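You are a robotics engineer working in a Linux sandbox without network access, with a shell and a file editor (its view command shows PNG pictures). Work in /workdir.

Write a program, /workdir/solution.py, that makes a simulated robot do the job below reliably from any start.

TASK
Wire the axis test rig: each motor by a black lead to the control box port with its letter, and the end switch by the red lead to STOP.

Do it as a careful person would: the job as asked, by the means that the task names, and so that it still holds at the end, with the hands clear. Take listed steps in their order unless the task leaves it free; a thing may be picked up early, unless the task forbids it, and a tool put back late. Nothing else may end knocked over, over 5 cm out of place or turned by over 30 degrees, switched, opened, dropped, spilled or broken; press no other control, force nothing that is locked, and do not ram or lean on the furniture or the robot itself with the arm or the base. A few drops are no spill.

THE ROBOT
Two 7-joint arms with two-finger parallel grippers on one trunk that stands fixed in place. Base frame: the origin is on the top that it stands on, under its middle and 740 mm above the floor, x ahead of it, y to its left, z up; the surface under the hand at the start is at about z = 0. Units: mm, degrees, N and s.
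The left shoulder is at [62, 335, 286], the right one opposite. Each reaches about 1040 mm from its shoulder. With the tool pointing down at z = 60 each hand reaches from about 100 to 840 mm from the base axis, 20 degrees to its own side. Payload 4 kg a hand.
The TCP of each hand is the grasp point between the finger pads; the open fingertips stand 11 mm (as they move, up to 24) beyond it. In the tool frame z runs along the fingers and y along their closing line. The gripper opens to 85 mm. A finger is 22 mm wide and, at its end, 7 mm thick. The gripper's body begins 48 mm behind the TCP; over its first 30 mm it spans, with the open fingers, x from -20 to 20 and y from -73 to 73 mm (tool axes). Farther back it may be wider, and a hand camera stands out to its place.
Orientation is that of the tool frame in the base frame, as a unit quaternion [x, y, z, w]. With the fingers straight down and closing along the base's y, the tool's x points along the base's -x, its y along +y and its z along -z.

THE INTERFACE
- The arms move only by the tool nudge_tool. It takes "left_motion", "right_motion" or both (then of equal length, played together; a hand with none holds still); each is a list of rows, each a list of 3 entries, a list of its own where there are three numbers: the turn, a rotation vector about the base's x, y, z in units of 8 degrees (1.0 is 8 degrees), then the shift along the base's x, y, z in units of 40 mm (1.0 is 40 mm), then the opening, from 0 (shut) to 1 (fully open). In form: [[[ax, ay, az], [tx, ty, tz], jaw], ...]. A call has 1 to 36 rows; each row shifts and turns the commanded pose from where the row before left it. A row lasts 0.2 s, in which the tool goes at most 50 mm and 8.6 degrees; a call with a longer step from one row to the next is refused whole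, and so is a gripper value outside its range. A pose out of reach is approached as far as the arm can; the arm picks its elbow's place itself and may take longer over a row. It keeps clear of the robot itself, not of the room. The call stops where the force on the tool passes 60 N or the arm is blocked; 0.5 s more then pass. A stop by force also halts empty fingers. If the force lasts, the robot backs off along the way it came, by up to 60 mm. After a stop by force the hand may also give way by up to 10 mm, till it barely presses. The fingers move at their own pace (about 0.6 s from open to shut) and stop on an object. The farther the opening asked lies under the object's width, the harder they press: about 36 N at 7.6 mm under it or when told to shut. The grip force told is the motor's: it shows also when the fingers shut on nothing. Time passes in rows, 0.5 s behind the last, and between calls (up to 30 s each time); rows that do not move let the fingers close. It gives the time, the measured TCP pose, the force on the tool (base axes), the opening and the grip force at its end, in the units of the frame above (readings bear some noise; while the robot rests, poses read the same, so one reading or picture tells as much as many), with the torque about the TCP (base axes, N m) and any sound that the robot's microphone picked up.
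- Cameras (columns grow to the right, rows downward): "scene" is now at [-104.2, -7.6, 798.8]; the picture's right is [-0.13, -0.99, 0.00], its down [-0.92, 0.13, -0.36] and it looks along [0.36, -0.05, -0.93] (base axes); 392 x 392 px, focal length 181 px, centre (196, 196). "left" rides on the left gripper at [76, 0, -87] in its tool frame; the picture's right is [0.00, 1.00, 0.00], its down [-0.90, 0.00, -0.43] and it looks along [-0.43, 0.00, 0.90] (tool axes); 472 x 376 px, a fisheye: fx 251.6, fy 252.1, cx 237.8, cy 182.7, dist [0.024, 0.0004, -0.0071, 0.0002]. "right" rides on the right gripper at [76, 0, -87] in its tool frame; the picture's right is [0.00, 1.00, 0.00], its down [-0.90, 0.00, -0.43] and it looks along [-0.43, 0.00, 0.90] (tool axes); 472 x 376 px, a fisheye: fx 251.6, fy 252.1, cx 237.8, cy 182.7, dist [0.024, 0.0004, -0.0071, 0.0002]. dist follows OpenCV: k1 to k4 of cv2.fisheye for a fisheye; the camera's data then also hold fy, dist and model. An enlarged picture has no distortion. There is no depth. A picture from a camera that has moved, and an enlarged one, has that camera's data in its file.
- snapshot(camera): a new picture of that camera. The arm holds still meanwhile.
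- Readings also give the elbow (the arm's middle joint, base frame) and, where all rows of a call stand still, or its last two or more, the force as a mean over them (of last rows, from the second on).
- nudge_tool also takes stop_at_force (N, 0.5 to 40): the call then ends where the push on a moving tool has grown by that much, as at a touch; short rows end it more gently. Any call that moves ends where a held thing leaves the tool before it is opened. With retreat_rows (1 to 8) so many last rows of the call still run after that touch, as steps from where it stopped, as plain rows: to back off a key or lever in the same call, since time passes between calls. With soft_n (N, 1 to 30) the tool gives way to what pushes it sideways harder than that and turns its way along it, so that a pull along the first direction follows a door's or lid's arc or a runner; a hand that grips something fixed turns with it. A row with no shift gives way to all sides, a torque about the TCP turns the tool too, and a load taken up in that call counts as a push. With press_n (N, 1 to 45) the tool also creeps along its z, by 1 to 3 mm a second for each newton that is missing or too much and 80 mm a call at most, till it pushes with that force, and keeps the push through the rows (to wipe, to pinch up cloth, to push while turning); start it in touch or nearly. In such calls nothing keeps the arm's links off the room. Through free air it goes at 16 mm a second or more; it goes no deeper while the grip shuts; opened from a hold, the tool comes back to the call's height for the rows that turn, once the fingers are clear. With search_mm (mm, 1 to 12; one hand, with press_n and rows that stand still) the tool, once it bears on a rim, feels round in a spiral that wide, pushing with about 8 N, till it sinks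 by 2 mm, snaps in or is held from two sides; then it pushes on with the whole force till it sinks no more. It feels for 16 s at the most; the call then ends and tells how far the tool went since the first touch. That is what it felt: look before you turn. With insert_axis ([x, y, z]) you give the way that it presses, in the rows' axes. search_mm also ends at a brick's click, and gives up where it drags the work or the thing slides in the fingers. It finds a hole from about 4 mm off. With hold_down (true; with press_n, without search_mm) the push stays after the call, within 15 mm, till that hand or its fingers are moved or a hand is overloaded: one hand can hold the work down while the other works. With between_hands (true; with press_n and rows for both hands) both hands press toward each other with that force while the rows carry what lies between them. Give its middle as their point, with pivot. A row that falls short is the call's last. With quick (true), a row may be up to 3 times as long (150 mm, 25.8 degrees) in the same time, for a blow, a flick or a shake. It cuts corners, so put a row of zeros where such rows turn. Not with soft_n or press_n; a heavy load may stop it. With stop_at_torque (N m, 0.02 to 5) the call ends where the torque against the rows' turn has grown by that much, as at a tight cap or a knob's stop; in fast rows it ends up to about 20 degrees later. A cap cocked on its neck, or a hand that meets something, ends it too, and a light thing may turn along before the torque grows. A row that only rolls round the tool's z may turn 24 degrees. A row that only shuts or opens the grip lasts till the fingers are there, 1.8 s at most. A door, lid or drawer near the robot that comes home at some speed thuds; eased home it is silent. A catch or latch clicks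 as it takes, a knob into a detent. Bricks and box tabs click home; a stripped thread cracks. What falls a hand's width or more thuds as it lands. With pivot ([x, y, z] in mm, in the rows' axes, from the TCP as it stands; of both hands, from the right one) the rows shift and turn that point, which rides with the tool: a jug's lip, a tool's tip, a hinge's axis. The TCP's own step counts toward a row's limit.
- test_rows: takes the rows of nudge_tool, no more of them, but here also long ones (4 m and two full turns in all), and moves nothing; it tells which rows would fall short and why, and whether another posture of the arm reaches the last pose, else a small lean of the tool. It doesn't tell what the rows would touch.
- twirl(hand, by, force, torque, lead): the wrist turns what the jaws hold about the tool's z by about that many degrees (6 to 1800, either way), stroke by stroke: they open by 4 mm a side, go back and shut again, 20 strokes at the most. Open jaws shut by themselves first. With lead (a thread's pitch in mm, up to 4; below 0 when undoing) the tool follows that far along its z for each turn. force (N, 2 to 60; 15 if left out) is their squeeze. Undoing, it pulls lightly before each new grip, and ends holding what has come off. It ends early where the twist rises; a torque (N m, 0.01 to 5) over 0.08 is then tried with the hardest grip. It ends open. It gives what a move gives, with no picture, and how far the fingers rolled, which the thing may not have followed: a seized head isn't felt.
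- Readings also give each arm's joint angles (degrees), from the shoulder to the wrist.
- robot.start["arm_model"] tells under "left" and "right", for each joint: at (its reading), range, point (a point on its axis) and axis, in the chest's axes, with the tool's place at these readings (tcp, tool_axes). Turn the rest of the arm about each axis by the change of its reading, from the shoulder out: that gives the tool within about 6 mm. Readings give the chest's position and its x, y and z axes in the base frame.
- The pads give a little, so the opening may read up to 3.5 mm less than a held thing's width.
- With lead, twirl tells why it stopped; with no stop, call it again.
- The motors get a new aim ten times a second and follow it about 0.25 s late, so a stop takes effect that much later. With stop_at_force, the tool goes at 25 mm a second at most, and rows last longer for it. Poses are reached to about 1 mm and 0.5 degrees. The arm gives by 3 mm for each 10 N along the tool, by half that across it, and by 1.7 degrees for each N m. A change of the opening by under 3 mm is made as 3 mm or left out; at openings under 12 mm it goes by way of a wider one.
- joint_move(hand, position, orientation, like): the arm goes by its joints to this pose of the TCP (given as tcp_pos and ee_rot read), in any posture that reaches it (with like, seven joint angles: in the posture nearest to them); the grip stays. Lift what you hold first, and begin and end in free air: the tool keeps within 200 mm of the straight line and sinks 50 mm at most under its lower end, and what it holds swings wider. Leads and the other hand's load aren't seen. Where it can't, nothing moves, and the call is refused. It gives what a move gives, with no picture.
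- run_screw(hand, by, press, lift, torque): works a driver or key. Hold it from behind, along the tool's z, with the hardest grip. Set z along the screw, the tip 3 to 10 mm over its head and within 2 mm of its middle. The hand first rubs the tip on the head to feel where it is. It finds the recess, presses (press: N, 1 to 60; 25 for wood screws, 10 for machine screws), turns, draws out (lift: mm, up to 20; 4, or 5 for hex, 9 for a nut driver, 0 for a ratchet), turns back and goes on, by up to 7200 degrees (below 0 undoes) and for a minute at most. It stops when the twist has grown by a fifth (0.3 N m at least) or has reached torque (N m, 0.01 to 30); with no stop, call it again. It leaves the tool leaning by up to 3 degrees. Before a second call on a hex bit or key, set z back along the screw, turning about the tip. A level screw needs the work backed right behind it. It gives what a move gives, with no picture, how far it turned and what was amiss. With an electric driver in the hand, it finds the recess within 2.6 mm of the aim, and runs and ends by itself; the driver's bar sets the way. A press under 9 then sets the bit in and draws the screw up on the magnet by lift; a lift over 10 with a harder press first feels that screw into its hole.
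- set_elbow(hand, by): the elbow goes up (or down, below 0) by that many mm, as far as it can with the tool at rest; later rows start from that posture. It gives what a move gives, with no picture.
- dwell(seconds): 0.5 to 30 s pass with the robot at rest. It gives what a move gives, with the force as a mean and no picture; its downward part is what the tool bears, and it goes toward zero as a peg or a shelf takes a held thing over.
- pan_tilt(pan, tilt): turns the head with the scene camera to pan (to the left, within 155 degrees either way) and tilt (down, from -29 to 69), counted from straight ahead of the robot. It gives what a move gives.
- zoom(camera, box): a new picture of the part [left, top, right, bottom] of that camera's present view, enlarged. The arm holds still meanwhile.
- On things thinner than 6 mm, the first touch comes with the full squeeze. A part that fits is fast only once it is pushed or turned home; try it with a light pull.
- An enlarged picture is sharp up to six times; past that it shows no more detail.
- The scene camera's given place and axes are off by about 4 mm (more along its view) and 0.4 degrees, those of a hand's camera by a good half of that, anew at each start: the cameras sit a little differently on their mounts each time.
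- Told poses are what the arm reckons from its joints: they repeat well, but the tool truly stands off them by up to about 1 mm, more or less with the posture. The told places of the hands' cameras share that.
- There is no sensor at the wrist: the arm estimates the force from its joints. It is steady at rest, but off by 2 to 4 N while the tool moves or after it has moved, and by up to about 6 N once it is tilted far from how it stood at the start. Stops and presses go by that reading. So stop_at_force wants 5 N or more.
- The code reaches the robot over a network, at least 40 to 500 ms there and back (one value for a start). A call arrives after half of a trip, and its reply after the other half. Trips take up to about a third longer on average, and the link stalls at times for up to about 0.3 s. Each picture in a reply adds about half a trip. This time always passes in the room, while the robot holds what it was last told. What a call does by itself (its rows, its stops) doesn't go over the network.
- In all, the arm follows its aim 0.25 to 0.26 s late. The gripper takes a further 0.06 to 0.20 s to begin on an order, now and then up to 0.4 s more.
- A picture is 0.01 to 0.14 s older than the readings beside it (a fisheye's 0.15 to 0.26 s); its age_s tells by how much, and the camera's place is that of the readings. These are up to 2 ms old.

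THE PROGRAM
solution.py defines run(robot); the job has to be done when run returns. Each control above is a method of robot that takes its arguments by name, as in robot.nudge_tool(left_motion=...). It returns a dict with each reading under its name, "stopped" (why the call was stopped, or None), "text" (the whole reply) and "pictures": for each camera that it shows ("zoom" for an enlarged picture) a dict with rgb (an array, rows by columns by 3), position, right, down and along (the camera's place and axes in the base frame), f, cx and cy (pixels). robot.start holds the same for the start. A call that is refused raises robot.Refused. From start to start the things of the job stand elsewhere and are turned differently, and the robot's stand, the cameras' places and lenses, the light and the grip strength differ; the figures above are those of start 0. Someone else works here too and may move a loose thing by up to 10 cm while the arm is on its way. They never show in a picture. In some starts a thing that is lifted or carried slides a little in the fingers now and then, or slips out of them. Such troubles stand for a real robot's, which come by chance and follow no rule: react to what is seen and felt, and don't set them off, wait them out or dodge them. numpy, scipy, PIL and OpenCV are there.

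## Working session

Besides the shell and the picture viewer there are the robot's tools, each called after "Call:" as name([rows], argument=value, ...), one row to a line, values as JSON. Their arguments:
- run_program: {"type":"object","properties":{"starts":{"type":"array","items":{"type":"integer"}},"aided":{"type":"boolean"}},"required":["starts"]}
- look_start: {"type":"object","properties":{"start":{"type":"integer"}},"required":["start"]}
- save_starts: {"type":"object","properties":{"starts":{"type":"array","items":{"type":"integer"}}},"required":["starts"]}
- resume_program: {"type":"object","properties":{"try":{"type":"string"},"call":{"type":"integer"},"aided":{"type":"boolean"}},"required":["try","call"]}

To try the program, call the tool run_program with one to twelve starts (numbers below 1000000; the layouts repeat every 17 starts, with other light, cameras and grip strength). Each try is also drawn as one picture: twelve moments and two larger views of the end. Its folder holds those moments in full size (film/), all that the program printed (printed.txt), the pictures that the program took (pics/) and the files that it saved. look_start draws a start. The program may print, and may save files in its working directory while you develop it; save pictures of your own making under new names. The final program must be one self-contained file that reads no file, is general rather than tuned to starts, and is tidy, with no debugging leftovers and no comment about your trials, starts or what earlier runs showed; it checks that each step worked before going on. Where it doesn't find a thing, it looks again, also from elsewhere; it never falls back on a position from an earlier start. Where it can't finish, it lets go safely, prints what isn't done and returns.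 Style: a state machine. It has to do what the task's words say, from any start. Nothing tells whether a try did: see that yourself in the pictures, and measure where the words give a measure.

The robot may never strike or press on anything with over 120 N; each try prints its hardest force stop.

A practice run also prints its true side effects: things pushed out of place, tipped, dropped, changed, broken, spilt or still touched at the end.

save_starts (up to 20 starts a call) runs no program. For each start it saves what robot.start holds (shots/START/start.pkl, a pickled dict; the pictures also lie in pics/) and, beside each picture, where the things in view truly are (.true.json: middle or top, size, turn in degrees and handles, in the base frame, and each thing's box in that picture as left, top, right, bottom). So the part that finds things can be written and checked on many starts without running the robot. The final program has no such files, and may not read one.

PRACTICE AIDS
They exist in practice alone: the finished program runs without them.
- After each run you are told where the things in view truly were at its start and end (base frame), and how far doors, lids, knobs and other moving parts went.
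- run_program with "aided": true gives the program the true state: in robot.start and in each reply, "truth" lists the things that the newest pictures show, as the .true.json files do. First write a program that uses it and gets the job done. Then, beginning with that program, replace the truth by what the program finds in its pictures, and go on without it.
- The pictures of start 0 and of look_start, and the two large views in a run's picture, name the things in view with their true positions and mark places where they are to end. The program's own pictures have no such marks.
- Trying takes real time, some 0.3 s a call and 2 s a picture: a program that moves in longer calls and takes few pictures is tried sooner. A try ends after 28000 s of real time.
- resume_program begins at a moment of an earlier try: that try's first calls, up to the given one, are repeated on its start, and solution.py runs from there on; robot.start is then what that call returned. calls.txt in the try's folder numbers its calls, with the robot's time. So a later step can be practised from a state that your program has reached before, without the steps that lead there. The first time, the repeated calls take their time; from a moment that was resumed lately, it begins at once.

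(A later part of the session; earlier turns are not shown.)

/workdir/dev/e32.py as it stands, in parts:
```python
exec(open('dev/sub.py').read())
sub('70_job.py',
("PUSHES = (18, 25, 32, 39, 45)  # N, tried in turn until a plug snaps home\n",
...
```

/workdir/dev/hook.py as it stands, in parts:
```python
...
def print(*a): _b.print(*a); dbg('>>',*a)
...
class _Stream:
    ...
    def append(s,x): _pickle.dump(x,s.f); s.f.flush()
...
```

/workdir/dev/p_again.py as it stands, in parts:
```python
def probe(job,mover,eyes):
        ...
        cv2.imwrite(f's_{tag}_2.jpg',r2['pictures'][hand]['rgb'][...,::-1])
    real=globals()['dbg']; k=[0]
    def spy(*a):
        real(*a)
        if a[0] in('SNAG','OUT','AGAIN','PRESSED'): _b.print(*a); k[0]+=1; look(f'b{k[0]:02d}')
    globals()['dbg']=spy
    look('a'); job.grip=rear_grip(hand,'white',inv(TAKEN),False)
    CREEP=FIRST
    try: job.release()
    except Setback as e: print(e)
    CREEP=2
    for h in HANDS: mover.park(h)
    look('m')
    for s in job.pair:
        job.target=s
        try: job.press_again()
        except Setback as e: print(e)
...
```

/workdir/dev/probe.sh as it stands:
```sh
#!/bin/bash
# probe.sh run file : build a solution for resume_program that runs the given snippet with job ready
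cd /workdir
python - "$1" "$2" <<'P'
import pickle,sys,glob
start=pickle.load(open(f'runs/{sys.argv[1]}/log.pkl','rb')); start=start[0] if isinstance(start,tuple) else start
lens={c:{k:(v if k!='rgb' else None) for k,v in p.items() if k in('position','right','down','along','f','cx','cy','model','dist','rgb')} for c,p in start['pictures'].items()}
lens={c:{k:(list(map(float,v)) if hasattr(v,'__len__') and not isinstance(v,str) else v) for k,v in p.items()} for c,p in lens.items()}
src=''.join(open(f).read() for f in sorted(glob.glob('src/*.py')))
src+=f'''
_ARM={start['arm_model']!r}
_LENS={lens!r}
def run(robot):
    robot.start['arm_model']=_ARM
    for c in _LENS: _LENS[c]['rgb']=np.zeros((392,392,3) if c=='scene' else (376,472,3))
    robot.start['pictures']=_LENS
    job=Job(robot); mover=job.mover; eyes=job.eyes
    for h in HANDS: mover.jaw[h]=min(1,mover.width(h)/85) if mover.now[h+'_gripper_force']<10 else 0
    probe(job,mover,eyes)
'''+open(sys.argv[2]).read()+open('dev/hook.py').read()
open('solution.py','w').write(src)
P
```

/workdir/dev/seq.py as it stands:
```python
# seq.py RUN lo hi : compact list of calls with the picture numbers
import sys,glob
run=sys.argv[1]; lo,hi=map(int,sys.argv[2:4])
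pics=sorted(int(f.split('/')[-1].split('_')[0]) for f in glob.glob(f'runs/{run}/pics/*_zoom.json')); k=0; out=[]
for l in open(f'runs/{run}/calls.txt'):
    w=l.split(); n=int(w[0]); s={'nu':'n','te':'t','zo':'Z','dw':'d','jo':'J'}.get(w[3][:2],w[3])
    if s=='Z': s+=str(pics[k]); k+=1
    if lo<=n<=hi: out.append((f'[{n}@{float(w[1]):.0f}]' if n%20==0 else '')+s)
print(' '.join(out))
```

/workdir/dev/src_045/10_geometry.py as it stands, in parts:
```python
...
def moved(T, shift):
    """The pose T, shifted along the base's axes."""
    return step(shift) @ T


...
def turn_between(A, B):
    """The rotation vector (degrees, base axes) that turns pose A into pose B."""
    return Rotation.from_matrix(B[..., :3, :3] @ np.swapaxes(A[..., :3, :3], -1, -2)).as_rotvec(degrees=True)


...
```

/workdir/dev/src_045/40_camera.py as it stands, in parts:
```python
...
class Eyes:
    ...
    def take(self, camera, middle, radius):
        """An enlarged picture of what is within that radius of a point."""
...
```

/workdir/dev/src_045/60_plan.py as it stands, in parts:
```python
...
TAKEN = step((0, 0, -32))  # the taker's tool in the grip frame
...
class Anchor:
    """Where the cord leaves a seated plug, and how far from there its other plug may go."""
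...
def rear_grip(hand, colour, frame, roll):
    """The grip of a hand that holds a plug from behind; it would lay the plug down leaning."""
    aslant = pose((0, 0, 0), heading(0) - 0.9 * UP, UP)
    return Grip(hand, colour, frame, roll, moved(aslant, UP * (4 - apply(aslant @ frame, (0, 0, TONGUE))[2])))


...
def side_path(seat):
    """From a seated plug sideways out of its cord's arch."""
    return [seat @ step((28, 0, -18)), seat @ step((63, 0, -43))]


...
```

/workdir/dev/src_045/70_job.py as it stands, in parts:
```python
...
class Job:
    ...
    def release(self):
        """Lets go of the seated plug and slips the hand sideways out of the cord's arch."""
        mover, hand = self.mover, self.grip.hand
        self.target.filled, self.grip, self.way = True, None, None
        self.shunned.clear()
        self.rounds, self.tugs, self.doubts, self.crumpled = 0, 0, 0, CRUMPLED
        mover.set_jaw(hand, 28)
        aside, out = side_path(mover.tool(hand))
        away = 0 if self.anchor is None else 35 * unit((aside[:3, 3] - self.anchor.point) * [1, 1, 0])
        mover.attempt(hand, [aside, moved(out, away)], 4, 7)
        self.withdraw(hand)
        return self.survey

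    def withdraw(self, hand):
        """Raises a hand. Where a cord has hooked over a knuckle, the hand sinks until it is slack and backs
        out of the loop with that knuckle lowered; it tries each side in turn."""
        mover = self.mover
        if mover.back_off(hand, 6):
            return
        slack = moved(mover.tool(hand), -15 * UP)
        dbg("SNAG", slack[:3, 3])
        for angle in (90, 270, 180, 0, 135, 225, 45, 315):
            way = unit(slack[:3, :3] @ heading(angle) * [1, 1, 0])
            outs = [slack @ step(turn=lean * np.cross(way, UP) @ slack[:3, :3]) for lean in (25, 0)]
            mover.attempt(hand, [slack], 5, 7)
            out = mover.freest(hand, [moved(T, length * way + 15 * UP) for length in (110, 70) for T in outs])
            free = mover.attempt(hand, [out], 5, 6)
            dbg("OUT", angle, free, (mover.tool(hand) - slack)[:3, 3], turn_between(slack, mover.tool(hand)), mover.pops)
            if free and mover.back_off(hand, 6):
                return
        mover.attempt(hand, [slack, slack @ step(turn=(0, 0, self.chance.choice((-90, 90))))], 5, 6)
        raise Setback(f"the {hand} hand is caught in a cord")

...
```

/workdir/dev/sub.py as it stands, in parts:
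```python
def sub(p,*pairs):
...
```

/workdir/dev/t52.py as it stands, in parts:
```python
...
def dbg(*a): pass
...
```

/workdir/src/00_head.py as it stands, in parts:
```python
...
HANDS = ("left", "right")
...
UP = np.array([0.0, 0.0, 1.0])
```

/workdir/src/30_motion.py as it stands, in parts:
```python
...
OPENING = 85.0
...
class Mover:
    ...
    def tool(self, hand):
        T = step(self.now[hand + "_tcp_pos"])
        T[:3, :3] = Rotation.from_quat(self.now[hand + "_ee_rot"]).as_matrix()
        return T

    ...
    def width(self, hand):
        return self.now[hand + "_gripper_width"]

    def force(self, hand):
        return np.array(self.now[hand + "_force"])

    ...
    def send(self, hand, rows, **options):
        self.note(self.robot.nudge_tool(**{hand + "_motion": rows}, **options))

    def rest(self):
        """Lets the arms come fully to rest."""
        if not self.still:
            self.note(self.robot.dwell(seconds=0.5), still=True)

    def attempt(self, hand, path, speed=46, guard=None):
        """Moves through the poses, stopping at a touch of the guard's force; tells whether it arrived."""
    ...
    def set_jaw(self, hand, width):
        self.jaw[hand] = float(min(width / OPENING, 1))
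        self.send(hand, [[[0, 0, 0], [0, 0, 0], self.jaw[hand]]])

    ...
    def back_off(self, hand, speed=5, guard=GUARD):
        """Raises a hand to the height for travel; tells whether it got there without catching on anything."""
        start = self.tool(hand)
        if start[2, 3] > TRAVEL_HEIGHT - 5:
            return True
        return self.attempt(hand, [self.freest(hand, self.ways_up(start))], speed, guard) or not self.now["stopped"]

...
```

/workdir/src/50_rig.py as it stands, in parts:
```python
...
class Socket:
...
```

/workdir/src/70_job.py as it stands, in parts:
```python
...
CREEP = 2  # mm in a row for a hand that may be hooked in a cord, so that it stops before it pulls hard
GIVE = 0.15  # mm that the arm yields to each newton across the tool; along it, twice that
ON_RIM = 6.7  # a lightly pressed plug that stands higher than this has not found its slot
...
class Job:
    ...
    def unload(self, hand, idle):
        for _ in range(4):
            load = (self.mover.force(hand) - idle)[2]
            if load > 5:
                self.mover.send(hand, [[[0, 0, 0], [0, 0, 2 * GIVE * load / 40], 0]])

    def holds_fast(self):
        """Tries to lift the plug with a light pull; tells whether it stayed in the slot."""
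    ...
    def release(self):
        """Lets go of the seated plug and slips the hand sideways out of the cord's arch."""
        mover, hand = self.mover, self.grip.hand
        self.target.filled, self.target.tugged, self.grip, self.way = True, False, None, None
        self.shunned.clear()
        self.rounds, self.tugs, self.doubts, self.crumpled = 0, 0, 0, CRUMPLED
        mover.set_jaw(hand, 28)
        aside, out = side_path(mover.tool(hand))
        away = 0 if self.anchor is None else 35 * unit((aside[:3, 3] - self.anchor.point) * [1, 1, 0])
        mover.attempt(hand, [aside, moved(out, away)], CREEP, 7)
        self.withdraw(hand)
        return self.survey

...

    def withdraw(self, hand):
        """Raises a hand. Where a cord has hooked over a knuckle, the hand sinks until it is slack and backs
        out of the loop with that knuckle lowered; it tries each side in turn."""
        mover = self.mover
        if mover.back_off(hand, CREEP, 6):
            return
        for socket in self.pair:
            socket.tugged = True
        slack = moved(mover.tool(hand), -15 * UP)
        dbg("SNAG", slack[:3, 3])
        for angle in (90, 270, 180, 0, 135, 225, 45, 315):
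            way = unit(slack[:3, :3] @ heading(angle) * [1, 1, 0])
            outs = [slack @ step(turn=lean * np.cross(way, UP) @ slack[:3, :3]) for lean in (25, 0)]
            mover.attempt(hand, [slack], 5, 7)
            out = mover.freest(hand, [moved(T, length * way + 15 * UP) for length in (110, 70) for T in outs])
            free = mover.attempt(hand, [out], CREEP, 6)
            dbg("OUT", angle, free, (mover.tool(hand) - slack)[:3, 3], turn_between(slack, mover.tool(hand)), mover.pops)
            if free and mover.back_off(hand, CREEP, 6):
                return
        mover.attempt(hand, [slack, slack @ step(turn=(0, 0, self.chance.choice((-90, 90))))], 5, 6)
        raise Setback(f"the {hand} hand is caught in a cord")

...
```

View /workdir/dev/a.png

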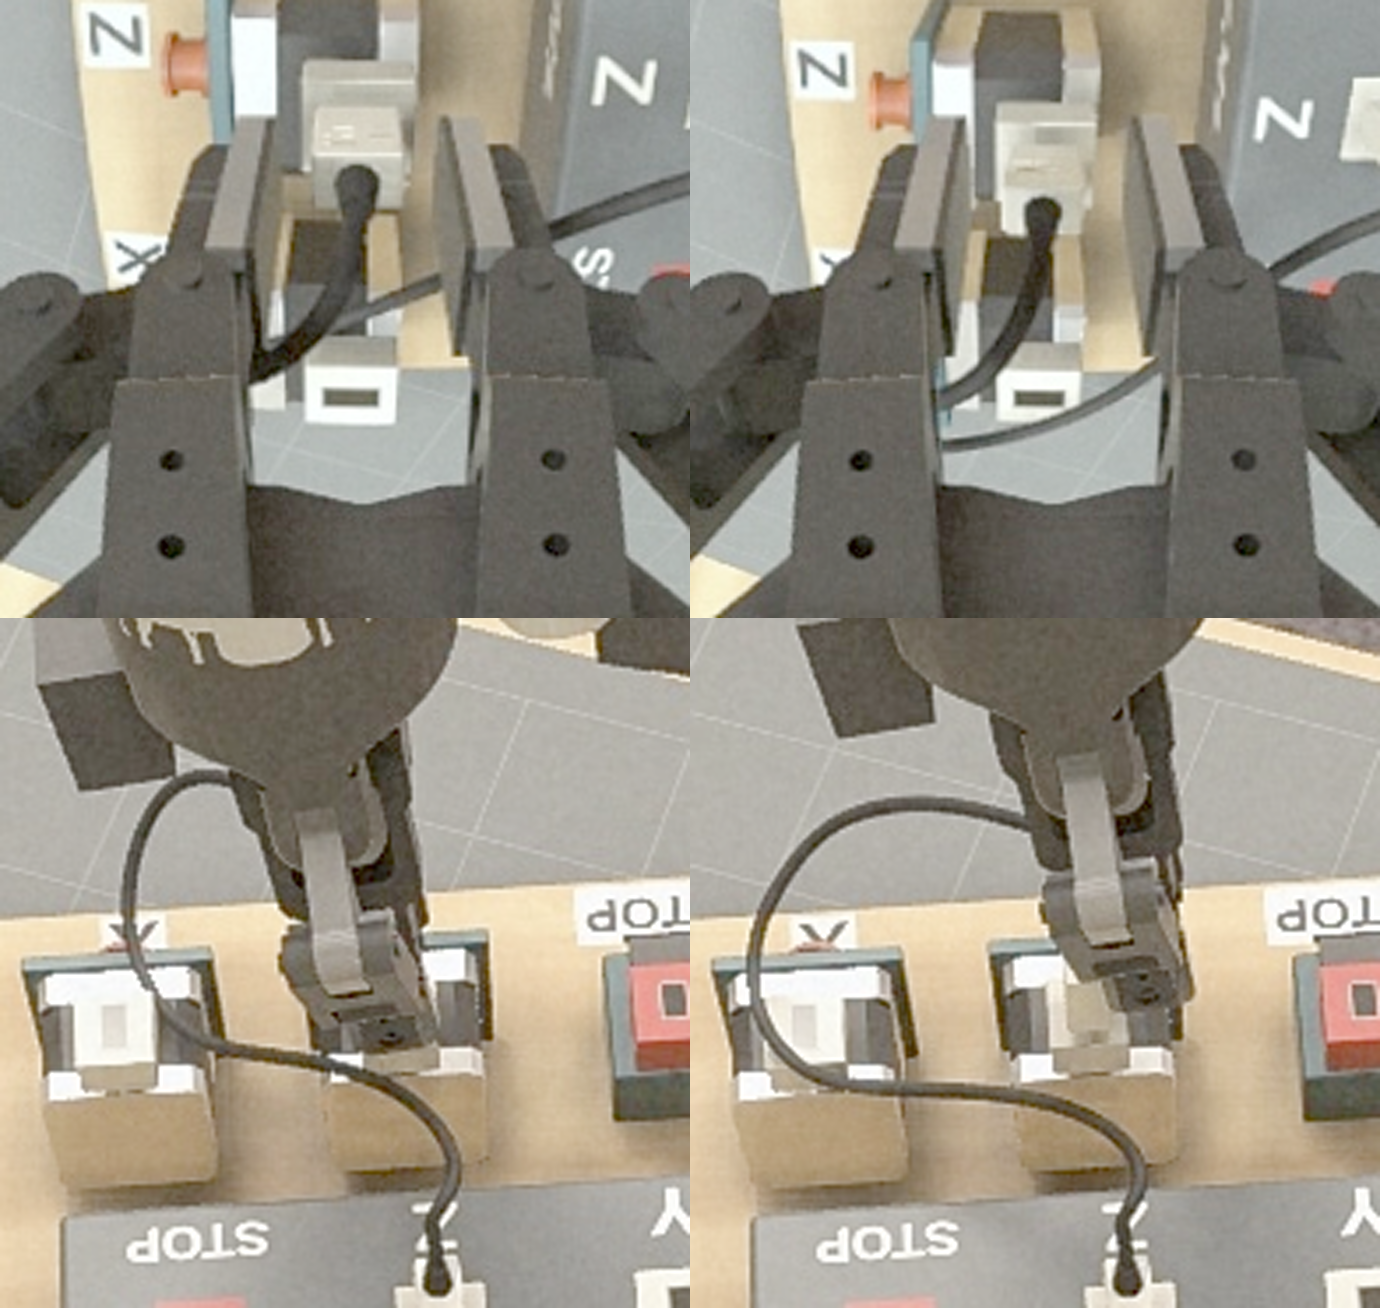

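```bash
cd /workdir && python dev/seq.py 045_start224 0 1300 | fold -w 220 | grep -n "t n n t n n" | cut -c1-260; ls -d runs/04[1-4]*; head -3 runs/043_start212/calls.txt; grep -c . runs/043_start212/calls.txt runs/044_start19/calls.txt; cat runs/043_start212/printed.txt runs/044_start19/printed.txt
```

```text
5:t n t n n d Z325 Z326 Z327 Z328 Z329 Z330 t n d Z334 n d Z337 [300@539]n t n t d Z343 n n n n n t n n J n d Z356 Z357 n [320@583]n n n t n d Z366 Z367 n t n t n n t n n n n n [340@630]n n t n t n n J n d Z392 Z393 Z394 Z
8:45]t n n t n d Z554 n t n t n n n n n n t n t [520@988]n n t n n t n t n n n n n t n t n n J n [540@1058]d Z591 Z592 Z593 Z594 Z595 Z596 t n d Z600 n d Z603 n t n t d Z609 [560@1078]n n n n n t n n n n t n t n n t n n d 
9:Z630 [580@1149]Z631 Z632 Z633 Z634 Z635 t n d Z640 n d Z643 n t n t d Z649 n n [600@1172]n n n t n t d Z659 n d Z662 n t n t n d Z670 n t [620@1244]n t n n n n n n n t n t n n t n n t n t [640@1294]n n n n n t n t n n t 
11: t n d Z774 Z775 [720@1481]n n d n n n n n t n n t n n t n n t n n [740@1501]t n n t n n t n n t n n t n n n t n t n [760@1523]t n n d Z820 Z821 Z822 Z823 Z824 Z825 Z826 t n d Z830 t n d Z834 J [780@1556]d Z838 J d Z841 
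13:Z911 n t n t n n [860@1710]d Z919 Z920 Z921 Z922 Z923 Z924 t n d Z929 Z930 n n d n n n n n [880@1757]n n n n n t n n t n n t n n t n t n t n [900@1798]n d Z961 Z962 Z963 Z964 Z965 Z966 t n d Z970 n d Z973 n t n t d [920@
runs/041_start212
runs/042_start212
runs/043_start212
runs/044_start19
1 0.2 s test_rows
2 1.7 s nudge_tool
3 6.4 s joint_move
runs/043_start212/calls.txt:625
runs/044_start19/calls.txt:452
SNAG [200.7 196.  136.1]
OUT 270 False [  1.6 -27.2   3.2] [-6.9 -0.1  0.1] 0
OUT 315 False [-25.6 -25.7   3.9] [-6.8  6.4 -0.1] 0
OUT 0 False [-62.7  -0.7   6.9] [-0.4 15.7 -0.1] 0
OUT 225 False [ 35.5 -34.1   2.8] [-7.6 -8.5 -0.4] 0
OUT 180 False [75.3  2.3  7.9] [  1.2 -18.   -0.4] 0
OUT 135 True [75.1 79.8 15.7] [ 18.  -16.7   0. ] 0
free 0
cpu 0.3 calls 51 MB 105
SNAG [ 326.8 -298.3  126.9]
OUT 90 False [-25.3  10.9   3. ] [2.6 6.9 0.1] 0
OUT 270 False [ 29.4 -11.5   1.9] [-2.5 -7.2 -0.3] 0
OUT 180 True [ 37.2 104.4  15.2] [23.2 -8.4  0.2] 0
free 0
cpu 0.2 calls 30 MB 105
```

```bash
cd /workdir && cat > dev/p_wide.py <<'E'
def probe(job,mover,eyes):
    hand=min(HANDS,key=lambda h:mover.tool(h)[2,3]); c=mover.tool(hand)[:3,3]
    mover.things=[]
    def look(tag):
        r=mover.robot.snapshot(camera='scene'); t=r.get('truth')
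        r2=mover.robot.snapshot(camera=hand); t=(t or [])+(r2.get('truth') or [])
        _b.print(tag,mover.tool(hand)[:3,3],mover.force(hand),mover.pops,sorted({(str(x.get('centre')),x.get('tilt')) for x in t if ('plug' in x['name'] and x['centre'][2]>40 and norm(x['centre']-c)<250) or 'rig' in x['name']}))
        p=eyes.take('scene',c+40*UP,130); cv2.imwrite(f's_{tag}_0.jpg',p.rgb.astype(np.uint8)[...,::-1])
        cv2.imwrite(f's_{tag}_2.jpg',r2['pictures'][hand]['rgb'][...,::-1])
    mover.set_jaw(hand,28)
    look('a')
    _b.print(mover.attempt(hand,side_path(mover.tool(hand)),2,7)); look('b')
    free=mover.back_off(hand,2,6); _b.print(free); look('c')
    if not free:
        slack=moved(mover.tool(hand),-15*UP); mover.attempt(hand,[slack],5,7)
        mover.set_jaw(hand,85); look('d')
        _b.print(mover.back_off(hand,2,6)); look('e')
E
bash dev/probe.sh 045_start222 dev/p_wide.py
```

```text
(no output)
```

Call:
resume_program(try="045_start222", call=202, aided=true)

```text
start 222: the program ran to its end; ended at 446 s after 30 calls; force stops 0; side effects: none; picture: runs/049_start222/film.png
truly, at the start (base frame, mm): black motor lead middle [49.0, 176.0, 17.0]; motor plug middle [77.0, 83.0, 6.0], turned -123.0 degrees; motor plug middle [38.0, 86.0, 6.0], turned 117.0 degrees; black motor lead middle [-31.0, 189.0, 17.0]; motor plug middle [-9.0, 95.0, 6.0], turned 10.0 degrees; black motor lead middle [475.0, 512.0, 5.0]; motor plug middle [385.0, 477.0, 6.0], turned 145.0 degrees; motor plug middle [377.0, 515.0, 6.0], turned 149.0 degrees; red switch lead middle [173.0, 21.0, 11.0]; switch plug middle [156.0, -6.0, 6.0], turned 68.0 degrees; switch plug middle [118.0, 8.0, 6.0], turned 57.0 degrees; orange t-shirt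 middle [256.0, 693.0, 30.0], its own corners (two of the hem, then the upper outer ends) [[235.0, 616.0, 2.0], [284.0, 682.0, 5.0], [341.0, 681.0, 1.0], [166.0, 638.0, 1.0]], the middle of its top edge [280.0, 791.0, 9.0], 18% lying open; axis test rig middle [364.0, 182.0, 34.0], turned 112.0 degrees; folded orange t-shirt middle [401.0, 913.0, 31.0], turned 91.0 degrees; folded orange t-shirt middle [395.0, 906.0, 10.0], turned 89.0 degrees
truly, at the end (base frame, mm): black motor lead middle [49.0, 176.0, 17.0]; motor plug middle [77.0, 83.0, 6.0], turned -123.0 degrees; motor plug middle [38.0, 86.0, 6.0], turned 117.0 degrees; black motor lead middle [-31.0, 189.0, 17.0]; motor plug middle [-9.0, 95.0, 6.0], turned 10.0 degrees; motor plug middle [-49.0, 95.0, 6.0], turned -62.0 degrees; black motor lead middle [354.0, 242.0, 91.0]; motor plug middle [369.0, 222.0, 79.0], turned 112.0 degrees; motor plug middle [290.0, 185.0, 67.0], turned -67.0 degrees; red switch lead middle [173.0, 21.0, 11.0]; switch plug middle [156.0, -6.0, 6.0], turned 68.0 degrees; switch plug middle [118.0, 8.0, 6.0], turned 57.0 degrees; axis test rig middle [364.0, 182.0, 34.0], turned 112.0 degrees; red fuse middle [272.0, -518.0, 16.0], turned 90.0 degrees; blue fuse middle [272.0, -466.0, 16.0], turned 90.0 degrees; memory stick middle [232.0, -466.0, 28.0], turned 90.0 degrees
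a [366.4 224.2 103.7] [ 1.  -1.1 -0.1] 0 [('[290.0, 185.0, 67.0]', 1), ('[364.0, 182.0, 34.0]', 0), ('[368.0, 222.0, 79.0]', 1)]
False
b [372.6 207.6 115.8] [-1.1  2.  -3.7] 0 [('[290.0, 185.0, 67.0]', 0), ('[364.0, 182.0, 34.0]', 0), ('[369.0, 222.0, 79.0]', 5)]
False
c [372.1 208.  117. ] [-1.4  0.7 -5.9] 0 [('[290.0, 185.0, 67.0]', 1), ('[364.0, 182.0, 34.0]', 0), ('[369.0, 222.0, 79.0]', 5)]
d [373.6 208.3 103.7] [0.2 0.6 0. ] 0 [('[290.0, 185.0, 67.0]', 1), ('[364.0, 182.0, 34.0]', 0), ('[369.0, 222.0, 79.0]', 5)]
True
e [373.5 207.8 282.2] [ 0.9 -0.6  1.3] 0 [('[290.0, 185.0, 67.0]', 1), ('[364.0, 182.0, 34.0]', 0), ('[369.0, 222.0, 79.0]', 5)]
cpu 0.2 calls 30 MB 105
```

```bash
cd /workdir && sed -n 720,760p runs/045_start224/calls.txt | awk '{printf "%s@%s:%s ",$1,$2,substr($4,1,2)}'; echo; sed -n 874,898p runs/045_start224/calls.txt | awk '{printf "%s@%s:%s ",$1,$2,substr($4,1,2)}'; echo; python - <<'E'
import glob,re
# durations of the move that follows each release: a short one was stopped by force
for run in sorted(glob.glob('runs/045_*')+glob.glob('runs/039_*')):
    L=[l.split() for l in open(run+'/calls.txt')]; s=''.join(w[3][0] for w in L); t=[float(w[1]) for w in L]
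    out=[]
    for m in re.finditer('zzn{1,2}dn+t',s):
        k=m.end()-2; out.append(f"{t[k]-t[k-1]:.1f}/{t[k+2]-t[k+1]:.1f}")
    print(run[5:],out)
E
python dev/crop.py 045_start224 172 144 90 60 760 780 330 400
```

```text
720@1480.7:nu 721@1481.5:nu 722@1482.6:dw 723@1483.9:nu 724@1486.5:nu 725@1487.3:nu 726@1488.3:nu 727@1490.1:nu 728@1490.2:te 729@1491.3:nu 730@1492.5:nu 731@1492.6:te 732@1494.5:nu 733@1495.7:nu 734@1495.7:te 735@1497.0:nu 736@1498.1:nu 737@1498.2:te 738@1499.7:nu 739@1500.8:nu 740@1500.8:te 741@1502.0:nu 742@1503.2:nu 743@1503.2:te 744@1504.8:nu 745@1505.9:nu 746@1506.0:te 747@1507.2:nu 748@1508.5:nu 749@1508.5:te 750@1509.5:nu 751@1510.6:nu 752@1510.7:te 753@1511.8:nu 754@1512.8:nu 755@1513.6:nu 756@1513.7:te 757@1516.6:nu 758@1516.7:te 759@1522.7:nu 760@1522.8:te 
874@1739.3:dw 875@1740.7:nu 876@1743.3:nu 877@1750.8:nu 878@1753.3:nu 879@1755.9:nu 880@1756.7:nu 881@1757.5:nu 882@1758.2:nu 883@1759.2:nu 884@1763.8:nu 885@1763.9:te 886@1766.7:nu 887@1767.9:nu 888@1768.0:te 889@1770.0:nu 890@1771.6:nu 891@1771.7:te 892@1777.0:nu 893@1781.8:nu 894@1781.9:te 895@1787.1:nu 896@1787.2:te 897@1792.2:nu 898@1792.3:te 
039_start204 ['4.7/6.6', '5.6/6.3', '4.7/6.2', '5.7/7.6', '4.6/6.2', '5.9/6.4', '4.6/6.6', '3.7/7.6']
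039_start205 ['4.7/6.7', '5.5/5.9', '4.7/7.1', '6.1/5.6', '4.7/6.9', '3.4/2.3', '4.7/7.5', '4.4/7.6']
039_start206 ['4.6/6.6', '6.2/5.8', '4.6/6.8', '5.4/7.2', '4.6/6.6', '5.8/6.2', '4.6/6.4', '5.8/6.4']
039_start207 ['4.7/6.9', '2.0/1.3', '4.7/6.8', '5.0/0.2', '4.7/6.7', '5.9/6.3', '4.8/6.9', '4.5/7.5']
039_start208 ['4.6/6.7', '5.0/6.8', '4.6/6.6', '6.0/5.8', '4.6/6.8', '6.2/6.9', '4.6/6.7', '6.1/7.0']
039_start209 ['4.6/6.6', '5.6/6.2', '4.6/7.3', '6.0/6.1', '4.6/6.6', '5.0/6.2', '4.7/7.0', '6.0/7.1']
039_start210 ['4.6/6.8', '5.5/6.2', '4.5/6.8', '3.0/7.4', '4.5/6.8', '5.0/6.2', '4.6/6.6', '4.3/2.1']
039_start211 ['4.6/6.6', '5.6/6.4', '4.6/6.7', '3.6/0.1', '4.6/6.6', '6.2/6.4', '4.6/6.4', '6.0/7.0']
039_start212 ['4.7/6.9', '5.8/6.1', '4.7/6.9', '4.7/2.0', '4.7/1.7', '4.6/6.7', '6.1/6.7']
039_start213 ['4.6/6.6', '5.7/6.3', '4.6/6.0', '6.1/6.8', '4.7/6.6', '6.2/6.5', '4.7/6.8', '6.0/7.1']
039_start214 ['4.6/6.6', '5.6/6.4', '4.6/6.7', '6.1/0.1', '4.6/6.6', '6.2/6.3', '4.6/6.5', '4.3/1.9']
045_start221 ['4.6/6.2', '6.2/5.6', '4.6/6.6', '5.2/7.4', '4.8/6.5', '5.8/6.5', '4.6/6.9', '6.0/6.8']
045_start222 ['4.6/6.6', '2.3/1.2', '4.6/6.9', '6.1/6.1', '4.6/7.1', '4.5/5.2', '4.6/6.6', '5.4/6.8']
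045_start223 ['4.6/6.9', '5.7/6.2', '4.6/6.4', '2.9/7.6', '4.6/6.6', '5.8/6.1', '4.6/6.8', '4.5/7.4']
045_start224 ['4.5/6.5', '5.6/6.2', '4.6/6.7', '6.0/6.2', '1.8/1.1', '4.6/2.8', '5.0/6.2', '4.6/6.7', '3.3/3.5']
045_start225 ['4.7/6.7', '5.9/6.5', '4.7/7.0', '6.0/6.2', '4.7/6.7', '6.3/6.3', '4.8/6.8', '6.1/7.1']
045_start226 ['4.9/7.0', '6.5/6.3', '5.0/7.0', '6.3/6.5', '4.9/7.2', '5.3/6.5', '4.8/7.0', '6.3/7.4']
0Traceback (most recent call last):
  File "/workdir/dev/crop.py", line 21, in <module>
    Image.fromarray(np.concatenate([np.concatenate(tiles[k:k+C],1) for k in range(0,len(tiles),C)])).save('dev/a.png')
                    ~~~~~~~~~~~~~~^^^^^^^^^^^^^^^^^^^^^^^^^^^^^^^^^^^^^^^^^^^^^^^^^^^^^^^^^^^^^^^^^
ValueError: need at least one array to concatenate
```

View /workdir/dev/a.png

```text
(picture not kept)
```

```bash
cd /workdir && cat > /tmp/e.py <<'E'
exec(open('dev/sub.py').read())
sub('70_job.py',
("""        mover.attempt(hand, [aside, moved(out, away)], CREEP, 7)
        self.withdraw(hand)
""","""        if not mover.attempt(hand, [aside, moved(out, away)], CREEP, 7):
            self.target.tugged = bool(mover.now["stopped"])
        self.withdraw(hand)
"""),
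(("    def withdraw(self, hand):","        for angle in (90, 270"),'''    def withdraw(self, hand):
        """Raises a hand. Where a cord has caught on it, the hand sinks until that is slack and opens wide. If
        it is still hooked, it backs out of the loop with the hook lowered; it tries each side in turn."""
        mover = self.mover
        if mover.back_off(hand, CREEP, 6):
            return
        for socket in self.pair:
            socket.tugged = True
        slack = moved(mover.tool(hand), -22 * UP)
        dbg("SNAG", slack[:3, 3])
        mover.attempt(hand, [slack], 5, 7)
        mover.set_jaw(hand, OPENING)
        dbg("WIDE", mover.force(hand))
        if mover.back_off(hand, CREEP, 6):
            return
'''))
E
python /tmp/e.py; sed -n '/def release/,/def clear_away/p' src/70_job.py; cat > dev/p_snag.py <<'E'
def probe(job,mover,eyes):
    hand=min(HANDS,key=lambda h:mover.tool(h)[2,3]); c=mover.tool(hand)[:3,3]
    mover.things=[]
    def look(tag):
        r=mover.robot.snapshot(camera='scene'); t=r.get('truth')
        r2=mover.robot.snapshot(camera=hand); t=(t or [])+(r2.get('truth') or [])
        _b.print(tag,mover.tool(hand)[:3,3],mover.force(hand),mover.pops,sorted({(int(x['centre'][2]),x.get('tilt')) for x in t if ('plug' in x['name'] and x['centre'][2]>40 and norm(x['centre']-c)<250)}),{str(x['centre']) for x in t if 'rig' in x['name']})
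        p=eyes.take('scene',c+40*UP,150); cv2.imwrite(f's_{tag}_0.jpg',p.rgb.astype(np.uint8)[...,::-1])
        cv2.imwrite(f's_{tag}_2.jpg',r2['pictures'][hand]['rgb'][...,::-1])
    if mover.width(hand)<20: mover.set_jaw(hand,28)
    if mover.tool(hand)[2,3]<110: look('_'); mover.attempt(hand,side_path(mover.tool(hand)),CREEP,7)
    look('a')
    real=globals()['dbg']; k=[0]
    def spy(*a):
        real(*a)
        if a[0] in('SNAG','OUT','WIDE'): _b.print(*a[:3],end=' '); k[0]+=1; look(f'b{k[0]:02d}')
    globals()['dbg']=spy
    try: job.withdraw(hand); print('free',mover.pops)
    except Setback as e: print(e)
    look('z')
E
ls runs/039_start212/log.pkl runs/028_start19/log.pkl; sed -n 570,576p runs/043_start212/calls.txt; diff <(head -600 runs/043_start212/calls.txt) <(head -600 runs/039_start212/calls.txt) | head -3;  diff <(head -450 runs/044_start19/calls.txt) <(head -450 runs/028_start19/calls.txt) | head -3
```

```text
    def release(self):
        """Lets go of the seated plug and slips the hand sideways out of the cord's arch."""
        mover, hand = self.mover, self.grip.hand
        self.target.filled, self.target.tugged, self.grip, self.way = True, False, None, None
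        self.shunned.clear()
        self.rounds, self.tugs, self.doubts, self.crumpled = 0, 0, 0, CRUMPLED
        mover.set_jaw(hand, 28)
        aside, out = side_path(mover.tool(hand))
        away = 0 if self.anchor is None else 35 * unit((aside[:3, 3] - self.anchor.point) * [1, 1, 0])
        if not mover.attempt(hand, [aside, moved(out, away)], CREEP, 7):
            self.target.tugged = bool(mover.now["stopped"])
        self.withdraw(hand)
        return self.survey

    def press_again(self):
        """Takes hold of a seated plug whose cord has been tugged, and presses it home once more."""
        mover, stand = self.mover, [[[0, 0, 0], [0, 0, 0], 0]] * 10
        self.target.tugged = False
        seats = moved(hover_poses(self.rig.at(self.target), inv(TAKEN)), -HOVER * UP)
        paths = np.array([sketch([moved(seat, 170 * UP), seat], [4]) for seat in seats])
        hand = max(HANDS, key=lambda hand: mover.postures(hand, paths)[2].max())
        seat = seats[mover.go_to_one(hand, paths)]
        mover.set_jaw(hand, 34)
        mover.follow(hand, [seat], 2 * CREEP, 7)
        mover.rest()
        idle, mover.jaw[hand] = mover.force(hand), 0
        mover.send(hand, stand, soft_n=5)
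        dbg("AGAIN", hand, mover.width(hand), (inv(seat) @ mover.tool(hand))[:3, 3], turn_between(seat, mover.tool(hand)), mover.force(hand) - idle)
        self.target.filled = mover.width(hand) > THICK - 2.5
        if self.target.filled:
            mover.send(hand, stand, press_n=30, insert_axis=[0, 0, -1])
            dbg("PRESSED", (inv(seat) @ mover.tool(hand))[:3, 3], mover.force(hand) - idle, mover.snaps)
            self.unload(hand, idle)
        mover.set_jaw(hand, 34)
        self.withdraw(hand)
        return self.survey

    def withdraw(self, hand):
        """Raises a hand. Where a cord has caught on it, the hand sinks until that is slack and opens wide. If
        it is still hooked, it backs out of the loop with the hook lowered; it tries each side in turn."""
        mover = self.mover
        if mover.back_off(hand, CREEP, 6):
            return
        for socket in self.pair:
            socket.tugged = True
        slack = moved(mover.tool(hand), -22 * UP)
        dbg("SNAG", slack[:3, 3])
        mover.attempt(hand, [slack], 5, 7)
        mover.set_jaw(hand, OPENING)
        dbg("WIDE", mover.force(hand))
        if mover.back_off(hand, CREEP, 6):
            return
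        for angle in (90, 270, 180, 0, 135, 225, 45, 315):
            way = unit(slack[:3, :3] @ heading(angle) * [1, 1, 0])
            outs = [slack @ step(turn=lean * np.cross(way, UP) @ slack[:3, :3]) for lean in (25, 0)]
            mover.attempt(hand, [slack], 5, 7)
            out = mover.freest(hand, [moved(T, length * way + 15 * UP) for length in (110, 70) for T in outs])
            free = mover.attempt(hand, [out], CREEP, 6)
            dbg("OUT", angle, free, (mover.tool(hand) - slack)[:3, 3], turn_between(slack, mover.tool(hand)), mover.pops)
            if free and mover.back_off(hand, CREEP, 6):
                return
        mover.attempt(hand, [slack, slack @ step(turn=(0, 0, self.chance.choice((-90, 90))))], 5, 6)
        raise Setback(f"the {hand} hand is caught in a cord")

    def clear_away(self, hand):
runs/028_start19/log.pkl
runs/039_start212/log.pkl
570 1225.5 s nudge_tool
571 1228.2 s nudge_tool
572 1229.1 s nudge_tool
573 1230.0 s nudge_tool
574 1231.0 s nudge_tool
575 1232.3 s nudge_tool
576 1237.0 s nudge_tool
577,600c577,600
< 577 1238.2 s dwell
< 578 1238.4 s zoom
423,450c423,450
< 423 860.4 s zoom
< 424 860.5 s snapshot
```

```bash
cd /workdir && bash dev/probe.sh 039_start212 dev/p_snag.py
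```

```text
(no output)
```

Call:
resume_program(try="039_start212", call=574, aided=true)

```text
start 212: the program ran to its end; ended at 1377 s after 95 calls; force stops 0; side effects: rig lead y is still touched; picture: runs/050_start212/film.png
truly, at the start (base frame, mm): black motor lead middle [445.0, 130.0, 12.0]; motor plug middle [420.0, 226.0, 6.0], turned 174.0 degrees; motor plug middle [460.0, 226.0, 6.0], turned 133.0 degrees; black motor lead middle [532.0, 46.0, 14.0]; motor plug middle [494.0, 137.0, 6.0], turned -167.0 degrees; motor plug middle [534.0, 142.0, 6.0], turned 139.0 degrees; black motor lead middle [-15.0, -176.0, 8.0]; motor plug middle [71.0, -208.0, 6.0], turned 138.0 degrees; motor plug middle [51.0, -244.0, 6.0], turned -62.0 degrees; red switch lead middle [336.0, 8.0, 13.0]; switch plug middle [323.0, 106.0, 6.0], turned 176.0 degrees; switch plug middle [363.0, 101.0, 6.0], turned 135.0 degrees; axis test rig middle [192.0, 108.0, 34.0], turned -88.0 degrees; yellow towel middle [247.0, 556.0, 19.0], its own corners [[304.0, 503.0, 1.0], [344.0, 577.0, 1.0], [125.0, 589.0, 1.0], [178.0, 426.0, 1.0]], 27% lying open
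truly, at the end (base frame, mm): black motor lead middle [216.0, 23.0, 108.0]; motor plug middle [260.0, 80.0, 67.0], turned -90.0 degrees; motor plug middle [175.0, 71.0, 79.0], turned -86.0 degrees; black motor lead middle [193.0, 182.0, 163.0]; motor plug middle [258.0, 140.0, 67.0], turned -88.0 degrees; motor plug middle [170.0, 214.0, 79.0], turned 92.0 degrees; black motor lead middle [317.0, 161.0, 67.0]; motor plug middle [257.0, 200.0, 67.0], turned -87.0 degrees; motor plug middle [404.0, 64.0, 7.0], turned -57.0 degrees; red switch lead middle [341.0, 6.0, 4.0]; switch plug middle [329.0, 105.0, 9.0], turned 173.0 degrees; switch plug middle [370.0, 98.0, 10.0], turned 160.0 degrees; axis test rig middle [192.0, 108.0, 34.0], turned -88.0 degrees; yellow towel middle [247.0, 556.0, 19.0], its own corners [[304.0, 503.0, 1.0], [344.0, 577.0, 1.0], [125.0, 589.0, 1.0], [178.0, 426.0, 1.0]], 27% lying open; orange terminal plug middle [312.0, 716.0, 18.0], turned -90.0 degrees; memory stick middle [268.0, 716.0, 28.0], turned -90.0 degrees
_ [258.3 199.2  92. ] [-0.3  2.  -1.4] 0 [(67, 1), (79, 0), (79, 4)] {'[192.0, 108.0, 34.0]'}
a [200.5 195.7 140.9] [ 1.5  1.7 -1.2] 0 [(67, 0), (67, 1), (79, 0), (79, 4)] {'[192.0, 108.0, 34.0]'}
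SNAG [200.1 195.1 128.9] b01 [200.1 195.1 150.9] [-0.4  1.9 -5.5] 0 [(67, 0), (67, 1), (79, 0), (79, 4)] {'[192.0, 108.0, 34.0]'}
WIDE [-0.1  1.5 -0.8] b02 [200.  195.5 129.8] [-0.1  1.5 -0.8] 0 [(67, 0), (67, 1), (79, 0), (79, 4)] {'[192.0, 108.0, 34.0]'}
OUT 90 True b03 [194.7 306.9 146.1] [-0.3  1.3 -0.8] 0 [(67, 0), (67, 1), (79, 0), (79, 3)] {'[192.0, 108.0, 34.0]'}
OUT 270 False b04 [201.1 177.1 130.9] [-2.6  1.4 -0.6] 0 [(67, 0), (67, 1), (79, 0), (79, 5)] {'[192.0, 108.0, 34.0]'}
OUT 180 False b05 [254.9 198.  136.6] [-2.6 -0.4 -4.2] 0 [(67, 0), (67, 1), (79, 0), (79, 5)] {'[192.0, 108.0, 34.0]'}
OUT 0 False b06 [154.5 193.  135.7] [-1.5  1.1 -2.9] 0 [(67, 0), (67, 1), (79, 0), (79, 4)] {'[192.0, 108.0, 34.0]'}
OUT 135 True b07 [272.8 273.8 146.5] [-1.   1.4 -2.5] 0 [(67, 0), (67, 1), (79, 0), (79, 3)] {'[192.0, 108.0, 34.0]'}
OUT 225 False b08 [227.8 169.5 132.5] [-1.2  1.6 -4.3] 0 [(67, 0), (67, 1), (67, 3), (79, 0), (79, 5)] {'[192.0, 108.0, 34.0]'}
OUT 45 True b09 [149.4 242.1 144.3] [-1.6  1.4 -1.5] 0 [(67, 0), (67, 1), (67, 3), (79, 0), (79, 4)] {'[192.0, 108.0, 34.0]'}
OUT 315 False b10 [189.4 183.7 130.7] [ 0.5  3.  -5. ] 0 [(67, 0), (67, 1), (67, 4), (79, 0), (79, 4), (79, 5)] {'[192.0, 108.0, 34.0]'}
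the right hand is caught in a cord
z [200.3 195.  129.4] [-1.1  1.1 -2.6] 0 [(67, 0), (67, 1), (67, 4), (79, 0), (79, 4)] {'[192.0, 108.0, 34.0]'}
cpu 0.7 calls 95 MB 105
```

```bash
cd /workdir && python - <<'E'
import cv2,numpy as np
T=[]
for tag in ['_','a','b01','b02','b03','b07']:
    row=[]
    for k in (0,2):
        im=cv2.imread(f'runs/050_start212/s_{tag}_{k}.jpg'); im=(255*(im/255)**.7).astype(np.uint8); im=cv2.resize(im,(int(im.shape[1]*340/im.shape[0]),340)); cv2.putText(im,tag,(3,18),0,.7,(0,255,255),2); row.append(im)
    T.append(np.concatenate(row,1))
cv2.imwrite('dev/a.png',np.concatenate([np.concatenate(T[k:k+2],1) for k in range(0,6,2)]))
E
```

```text
(no output)
```

View /workdir/dev/a.png

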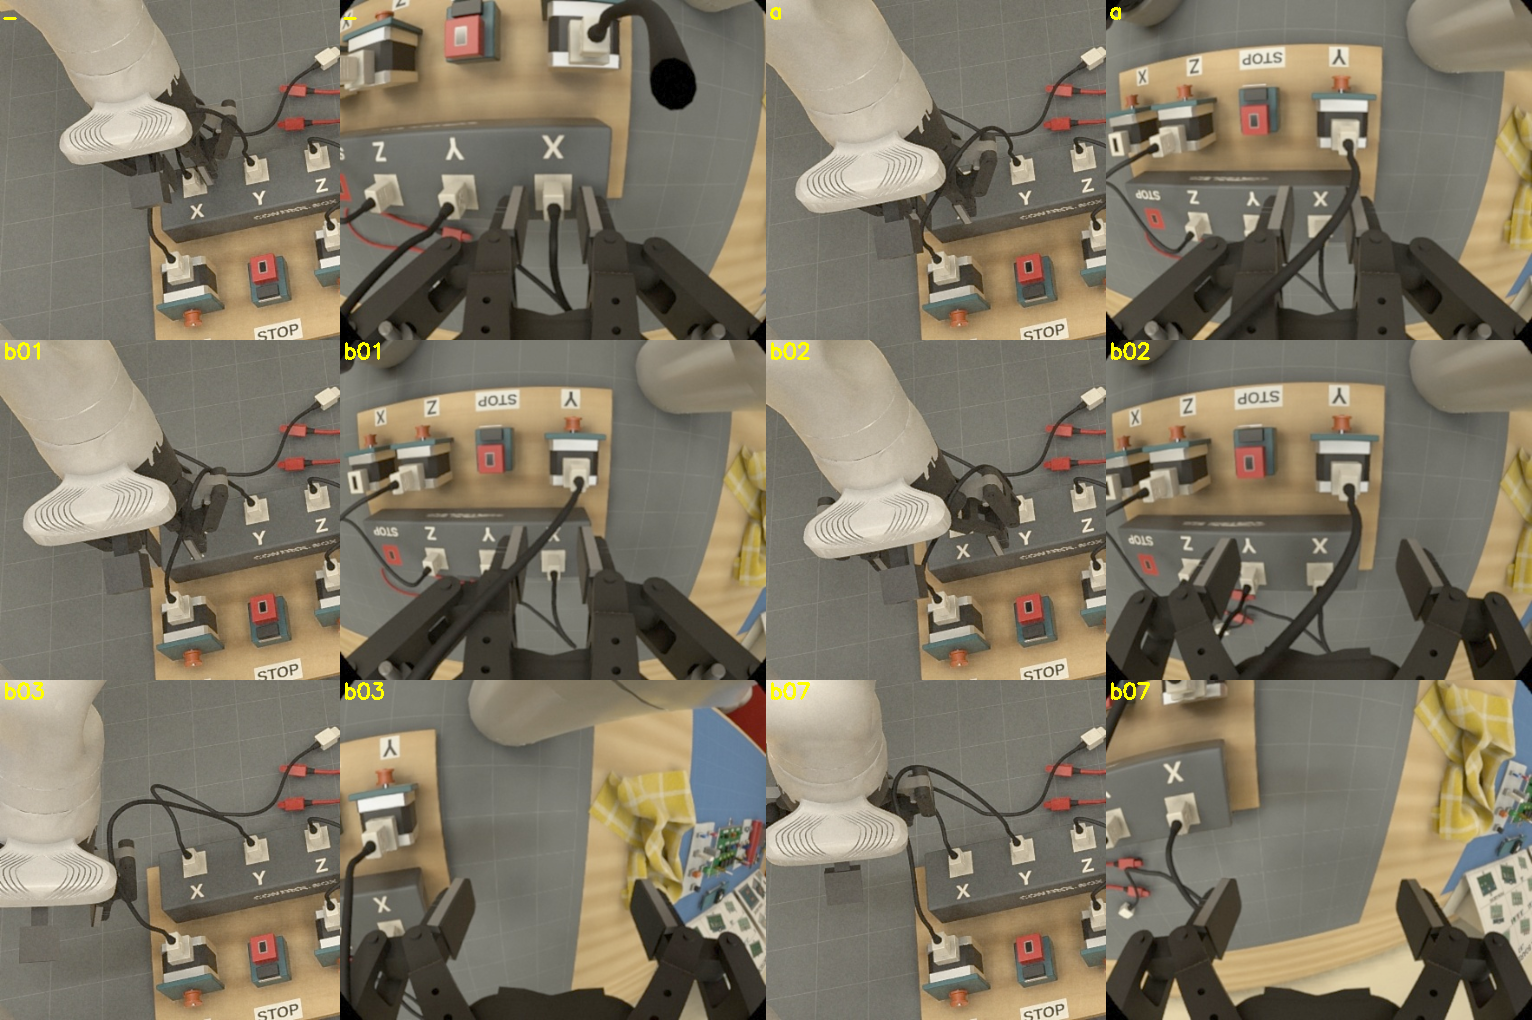

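```bash
cd /workdir && cp dev/src_045/50_rig.py src/50_rig.py && cp dev/src_045/70_job.py src/70_job.py && cat > /tmp/e.py <<'E'
exec(open('dev/sub.py').read())
sub('70_job.py',
("GIVE = 0.15","CREEP = 2  # mm in a row for a hand that a cord may have caught, so that it stops before it pulls hard\nOVER_PLUGS = 125  # at this height of the TCP the fingertips are clear of the seated plugs\nGIVE = 0.15"),
("""        for _ in range(4):
            load = (mover.force(hand) - idle)[2]
            if load > 5:
                mover.send(hand, [[[0, 0, 0], [0, 0, 2 * GIVE * load / 40], 0]])
        return height
""","""        self.unload(hand, idle)
        return height

    def unload(self, hand, idle):
        \"\"\"Raises a hand that presses a plug, until it bears on it no more.\"\"\"
        for _ in range(4):
            load = (self.mover.force(hand) - idle)[2]
            if load > 5:
                self.mover.send(hand, [[[0, 0, 0], [0, 0, 2 * GIVE * load / 40], 0]])
"""),
("""        aside, out = side_path(mover.tool(hand))
""","""        seat = mover.tool(hand)
        aside, out = side_path(seat)
"""),
("""        mover.attempt(hand, [aside, moved(out, away)], 4, 7)
        self.withdraw(hand)
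        return self.survey
""","""        if not mover.attempt(hand, [aside, moved(out, away)], CREEP, 7) and mover.now["stopped"]:
            self.press_again(hand, seat)
        self.withdraw(hand)
        return self.survey

    def press_again(self, hand, seat):
        \"\"\"Goes back to a plug whose cord has jammed in a finger and drawn it askew, and presses it upright.\"\"\"
        mover, stand = self.mover, [[[0, 0, 0], [0, 0, 0], 0]] * 10
        if mover.attempt(hand, [seat], CREEP, 7):
            mover.rest()
            idle = mover.force(hand)
            mover.send(hand, stand, soft_n=5)
            dbg("AGAIN", hand, mover.width(hand), (inv(seat) @ mover.tool(hand))[:3, 3], turn_between(seat, mover.tool(hand)), mover.force(hand) - idle)
            mover.send(hand, stand, press_n=25, insert_axis=[0, 0, -1])
            dbg("PRESSED", (inv(seat) @ mover.tool(hand))[:3, 3], mover.force(hand) - idle, mover.snaps)
            self.unload(hand, idle)
            mover.set_jaw(hand, OPENING)
"""),
(("    def withdraw(self, hand):","        for angle in (90, 270"),'''    def withdraw(self, hand):
        """Raises a hand. Where a cord holds it back, the hand sinks until that is slack and opens wide, which
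        frees a cord that is jammed in a finger. If the cord is hooked over a knuckle instead, the hand makes
        itself slim and backs out of the loop with that knuckle lowered; it tries each side in turn."""
        mover = self.mover
        if mover.back_off(hand, CREEP, 6):
            return
        slack = moved(mover.tool(hand), -15 * UP)
        slim = 12 if slack[2, 3] > OVER_PLUGS else max(28, mover.width(hand))
        dbg("SNAG", slack[:3, 3])
        mover.attempt(hand, [moved(slack, -7 * UP)], 5, 7)
        mover.set_jaw(hand, OPENING)
        dbg("WIDE", mover.force(hand))
        if mover.back_off(hand, CREEP, 6):
            return
        mover.attempt(hand, [slack], 5, 7)
        mover.set_jaw(hand, slim)
'''),
("free = mover.attempt(hand, [out], 5, 6)","free = mover.attempt(hand, [out], CREEP, 6)"),
("if free and mover.back_off(hand, 6):","if free and mover.back_off(hand, CREEP, 6):"))
E
python /tmp/e.py; sed -n '/def let_go/,/def size_up/p' src/70_job.py; python - <<'E'
s=open('/workdir/dev/p_snag.py').read()
s=s.replace("""    if mover.width(hand)<20: mover.set_jaw(hand,28)
    if mover.tool(hand)[2,3]<110: look('_'); mover.attempt(hand,side_path(mover.tool(hand)),CREEP,7)
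    look('a')
""","""    look('a'); job.grip=rear_grip(hand,'white',inv(TAKEN),False); job.target=Socket('white',c); job.anchor=ANCHOR and Anchor(np.array(ANCHOR),200)
""").replace("job.withdraw(hand)","job.release()").replace("'WIDE')","'WIDE','AGAIN','PRESSED')")+"ANCHOR=None\n"
open('/workdir/dev/p_snag.py','w').write(s)
E
bash dev/probe.sh 039_start212 dev/p_snag.py
```

```text
    def let_go(self, hand, way=step((0, 0, -60))):
        """Opens the fingers a little and draws them back."""
        mover = self.mover
        mover.set_jaw(hand, max(mover.width(hand), 28))
        ways = [way] + [step((x, y, -40)) for x in (0, 25, -20) for y in (0, -4, 4)]
        mover.attempt(hand, [mover.freest(hand, mover.tool(hand) @ np.array(ways))], 10, GUARD)

    # -- straightening

    def size_up(self):
```

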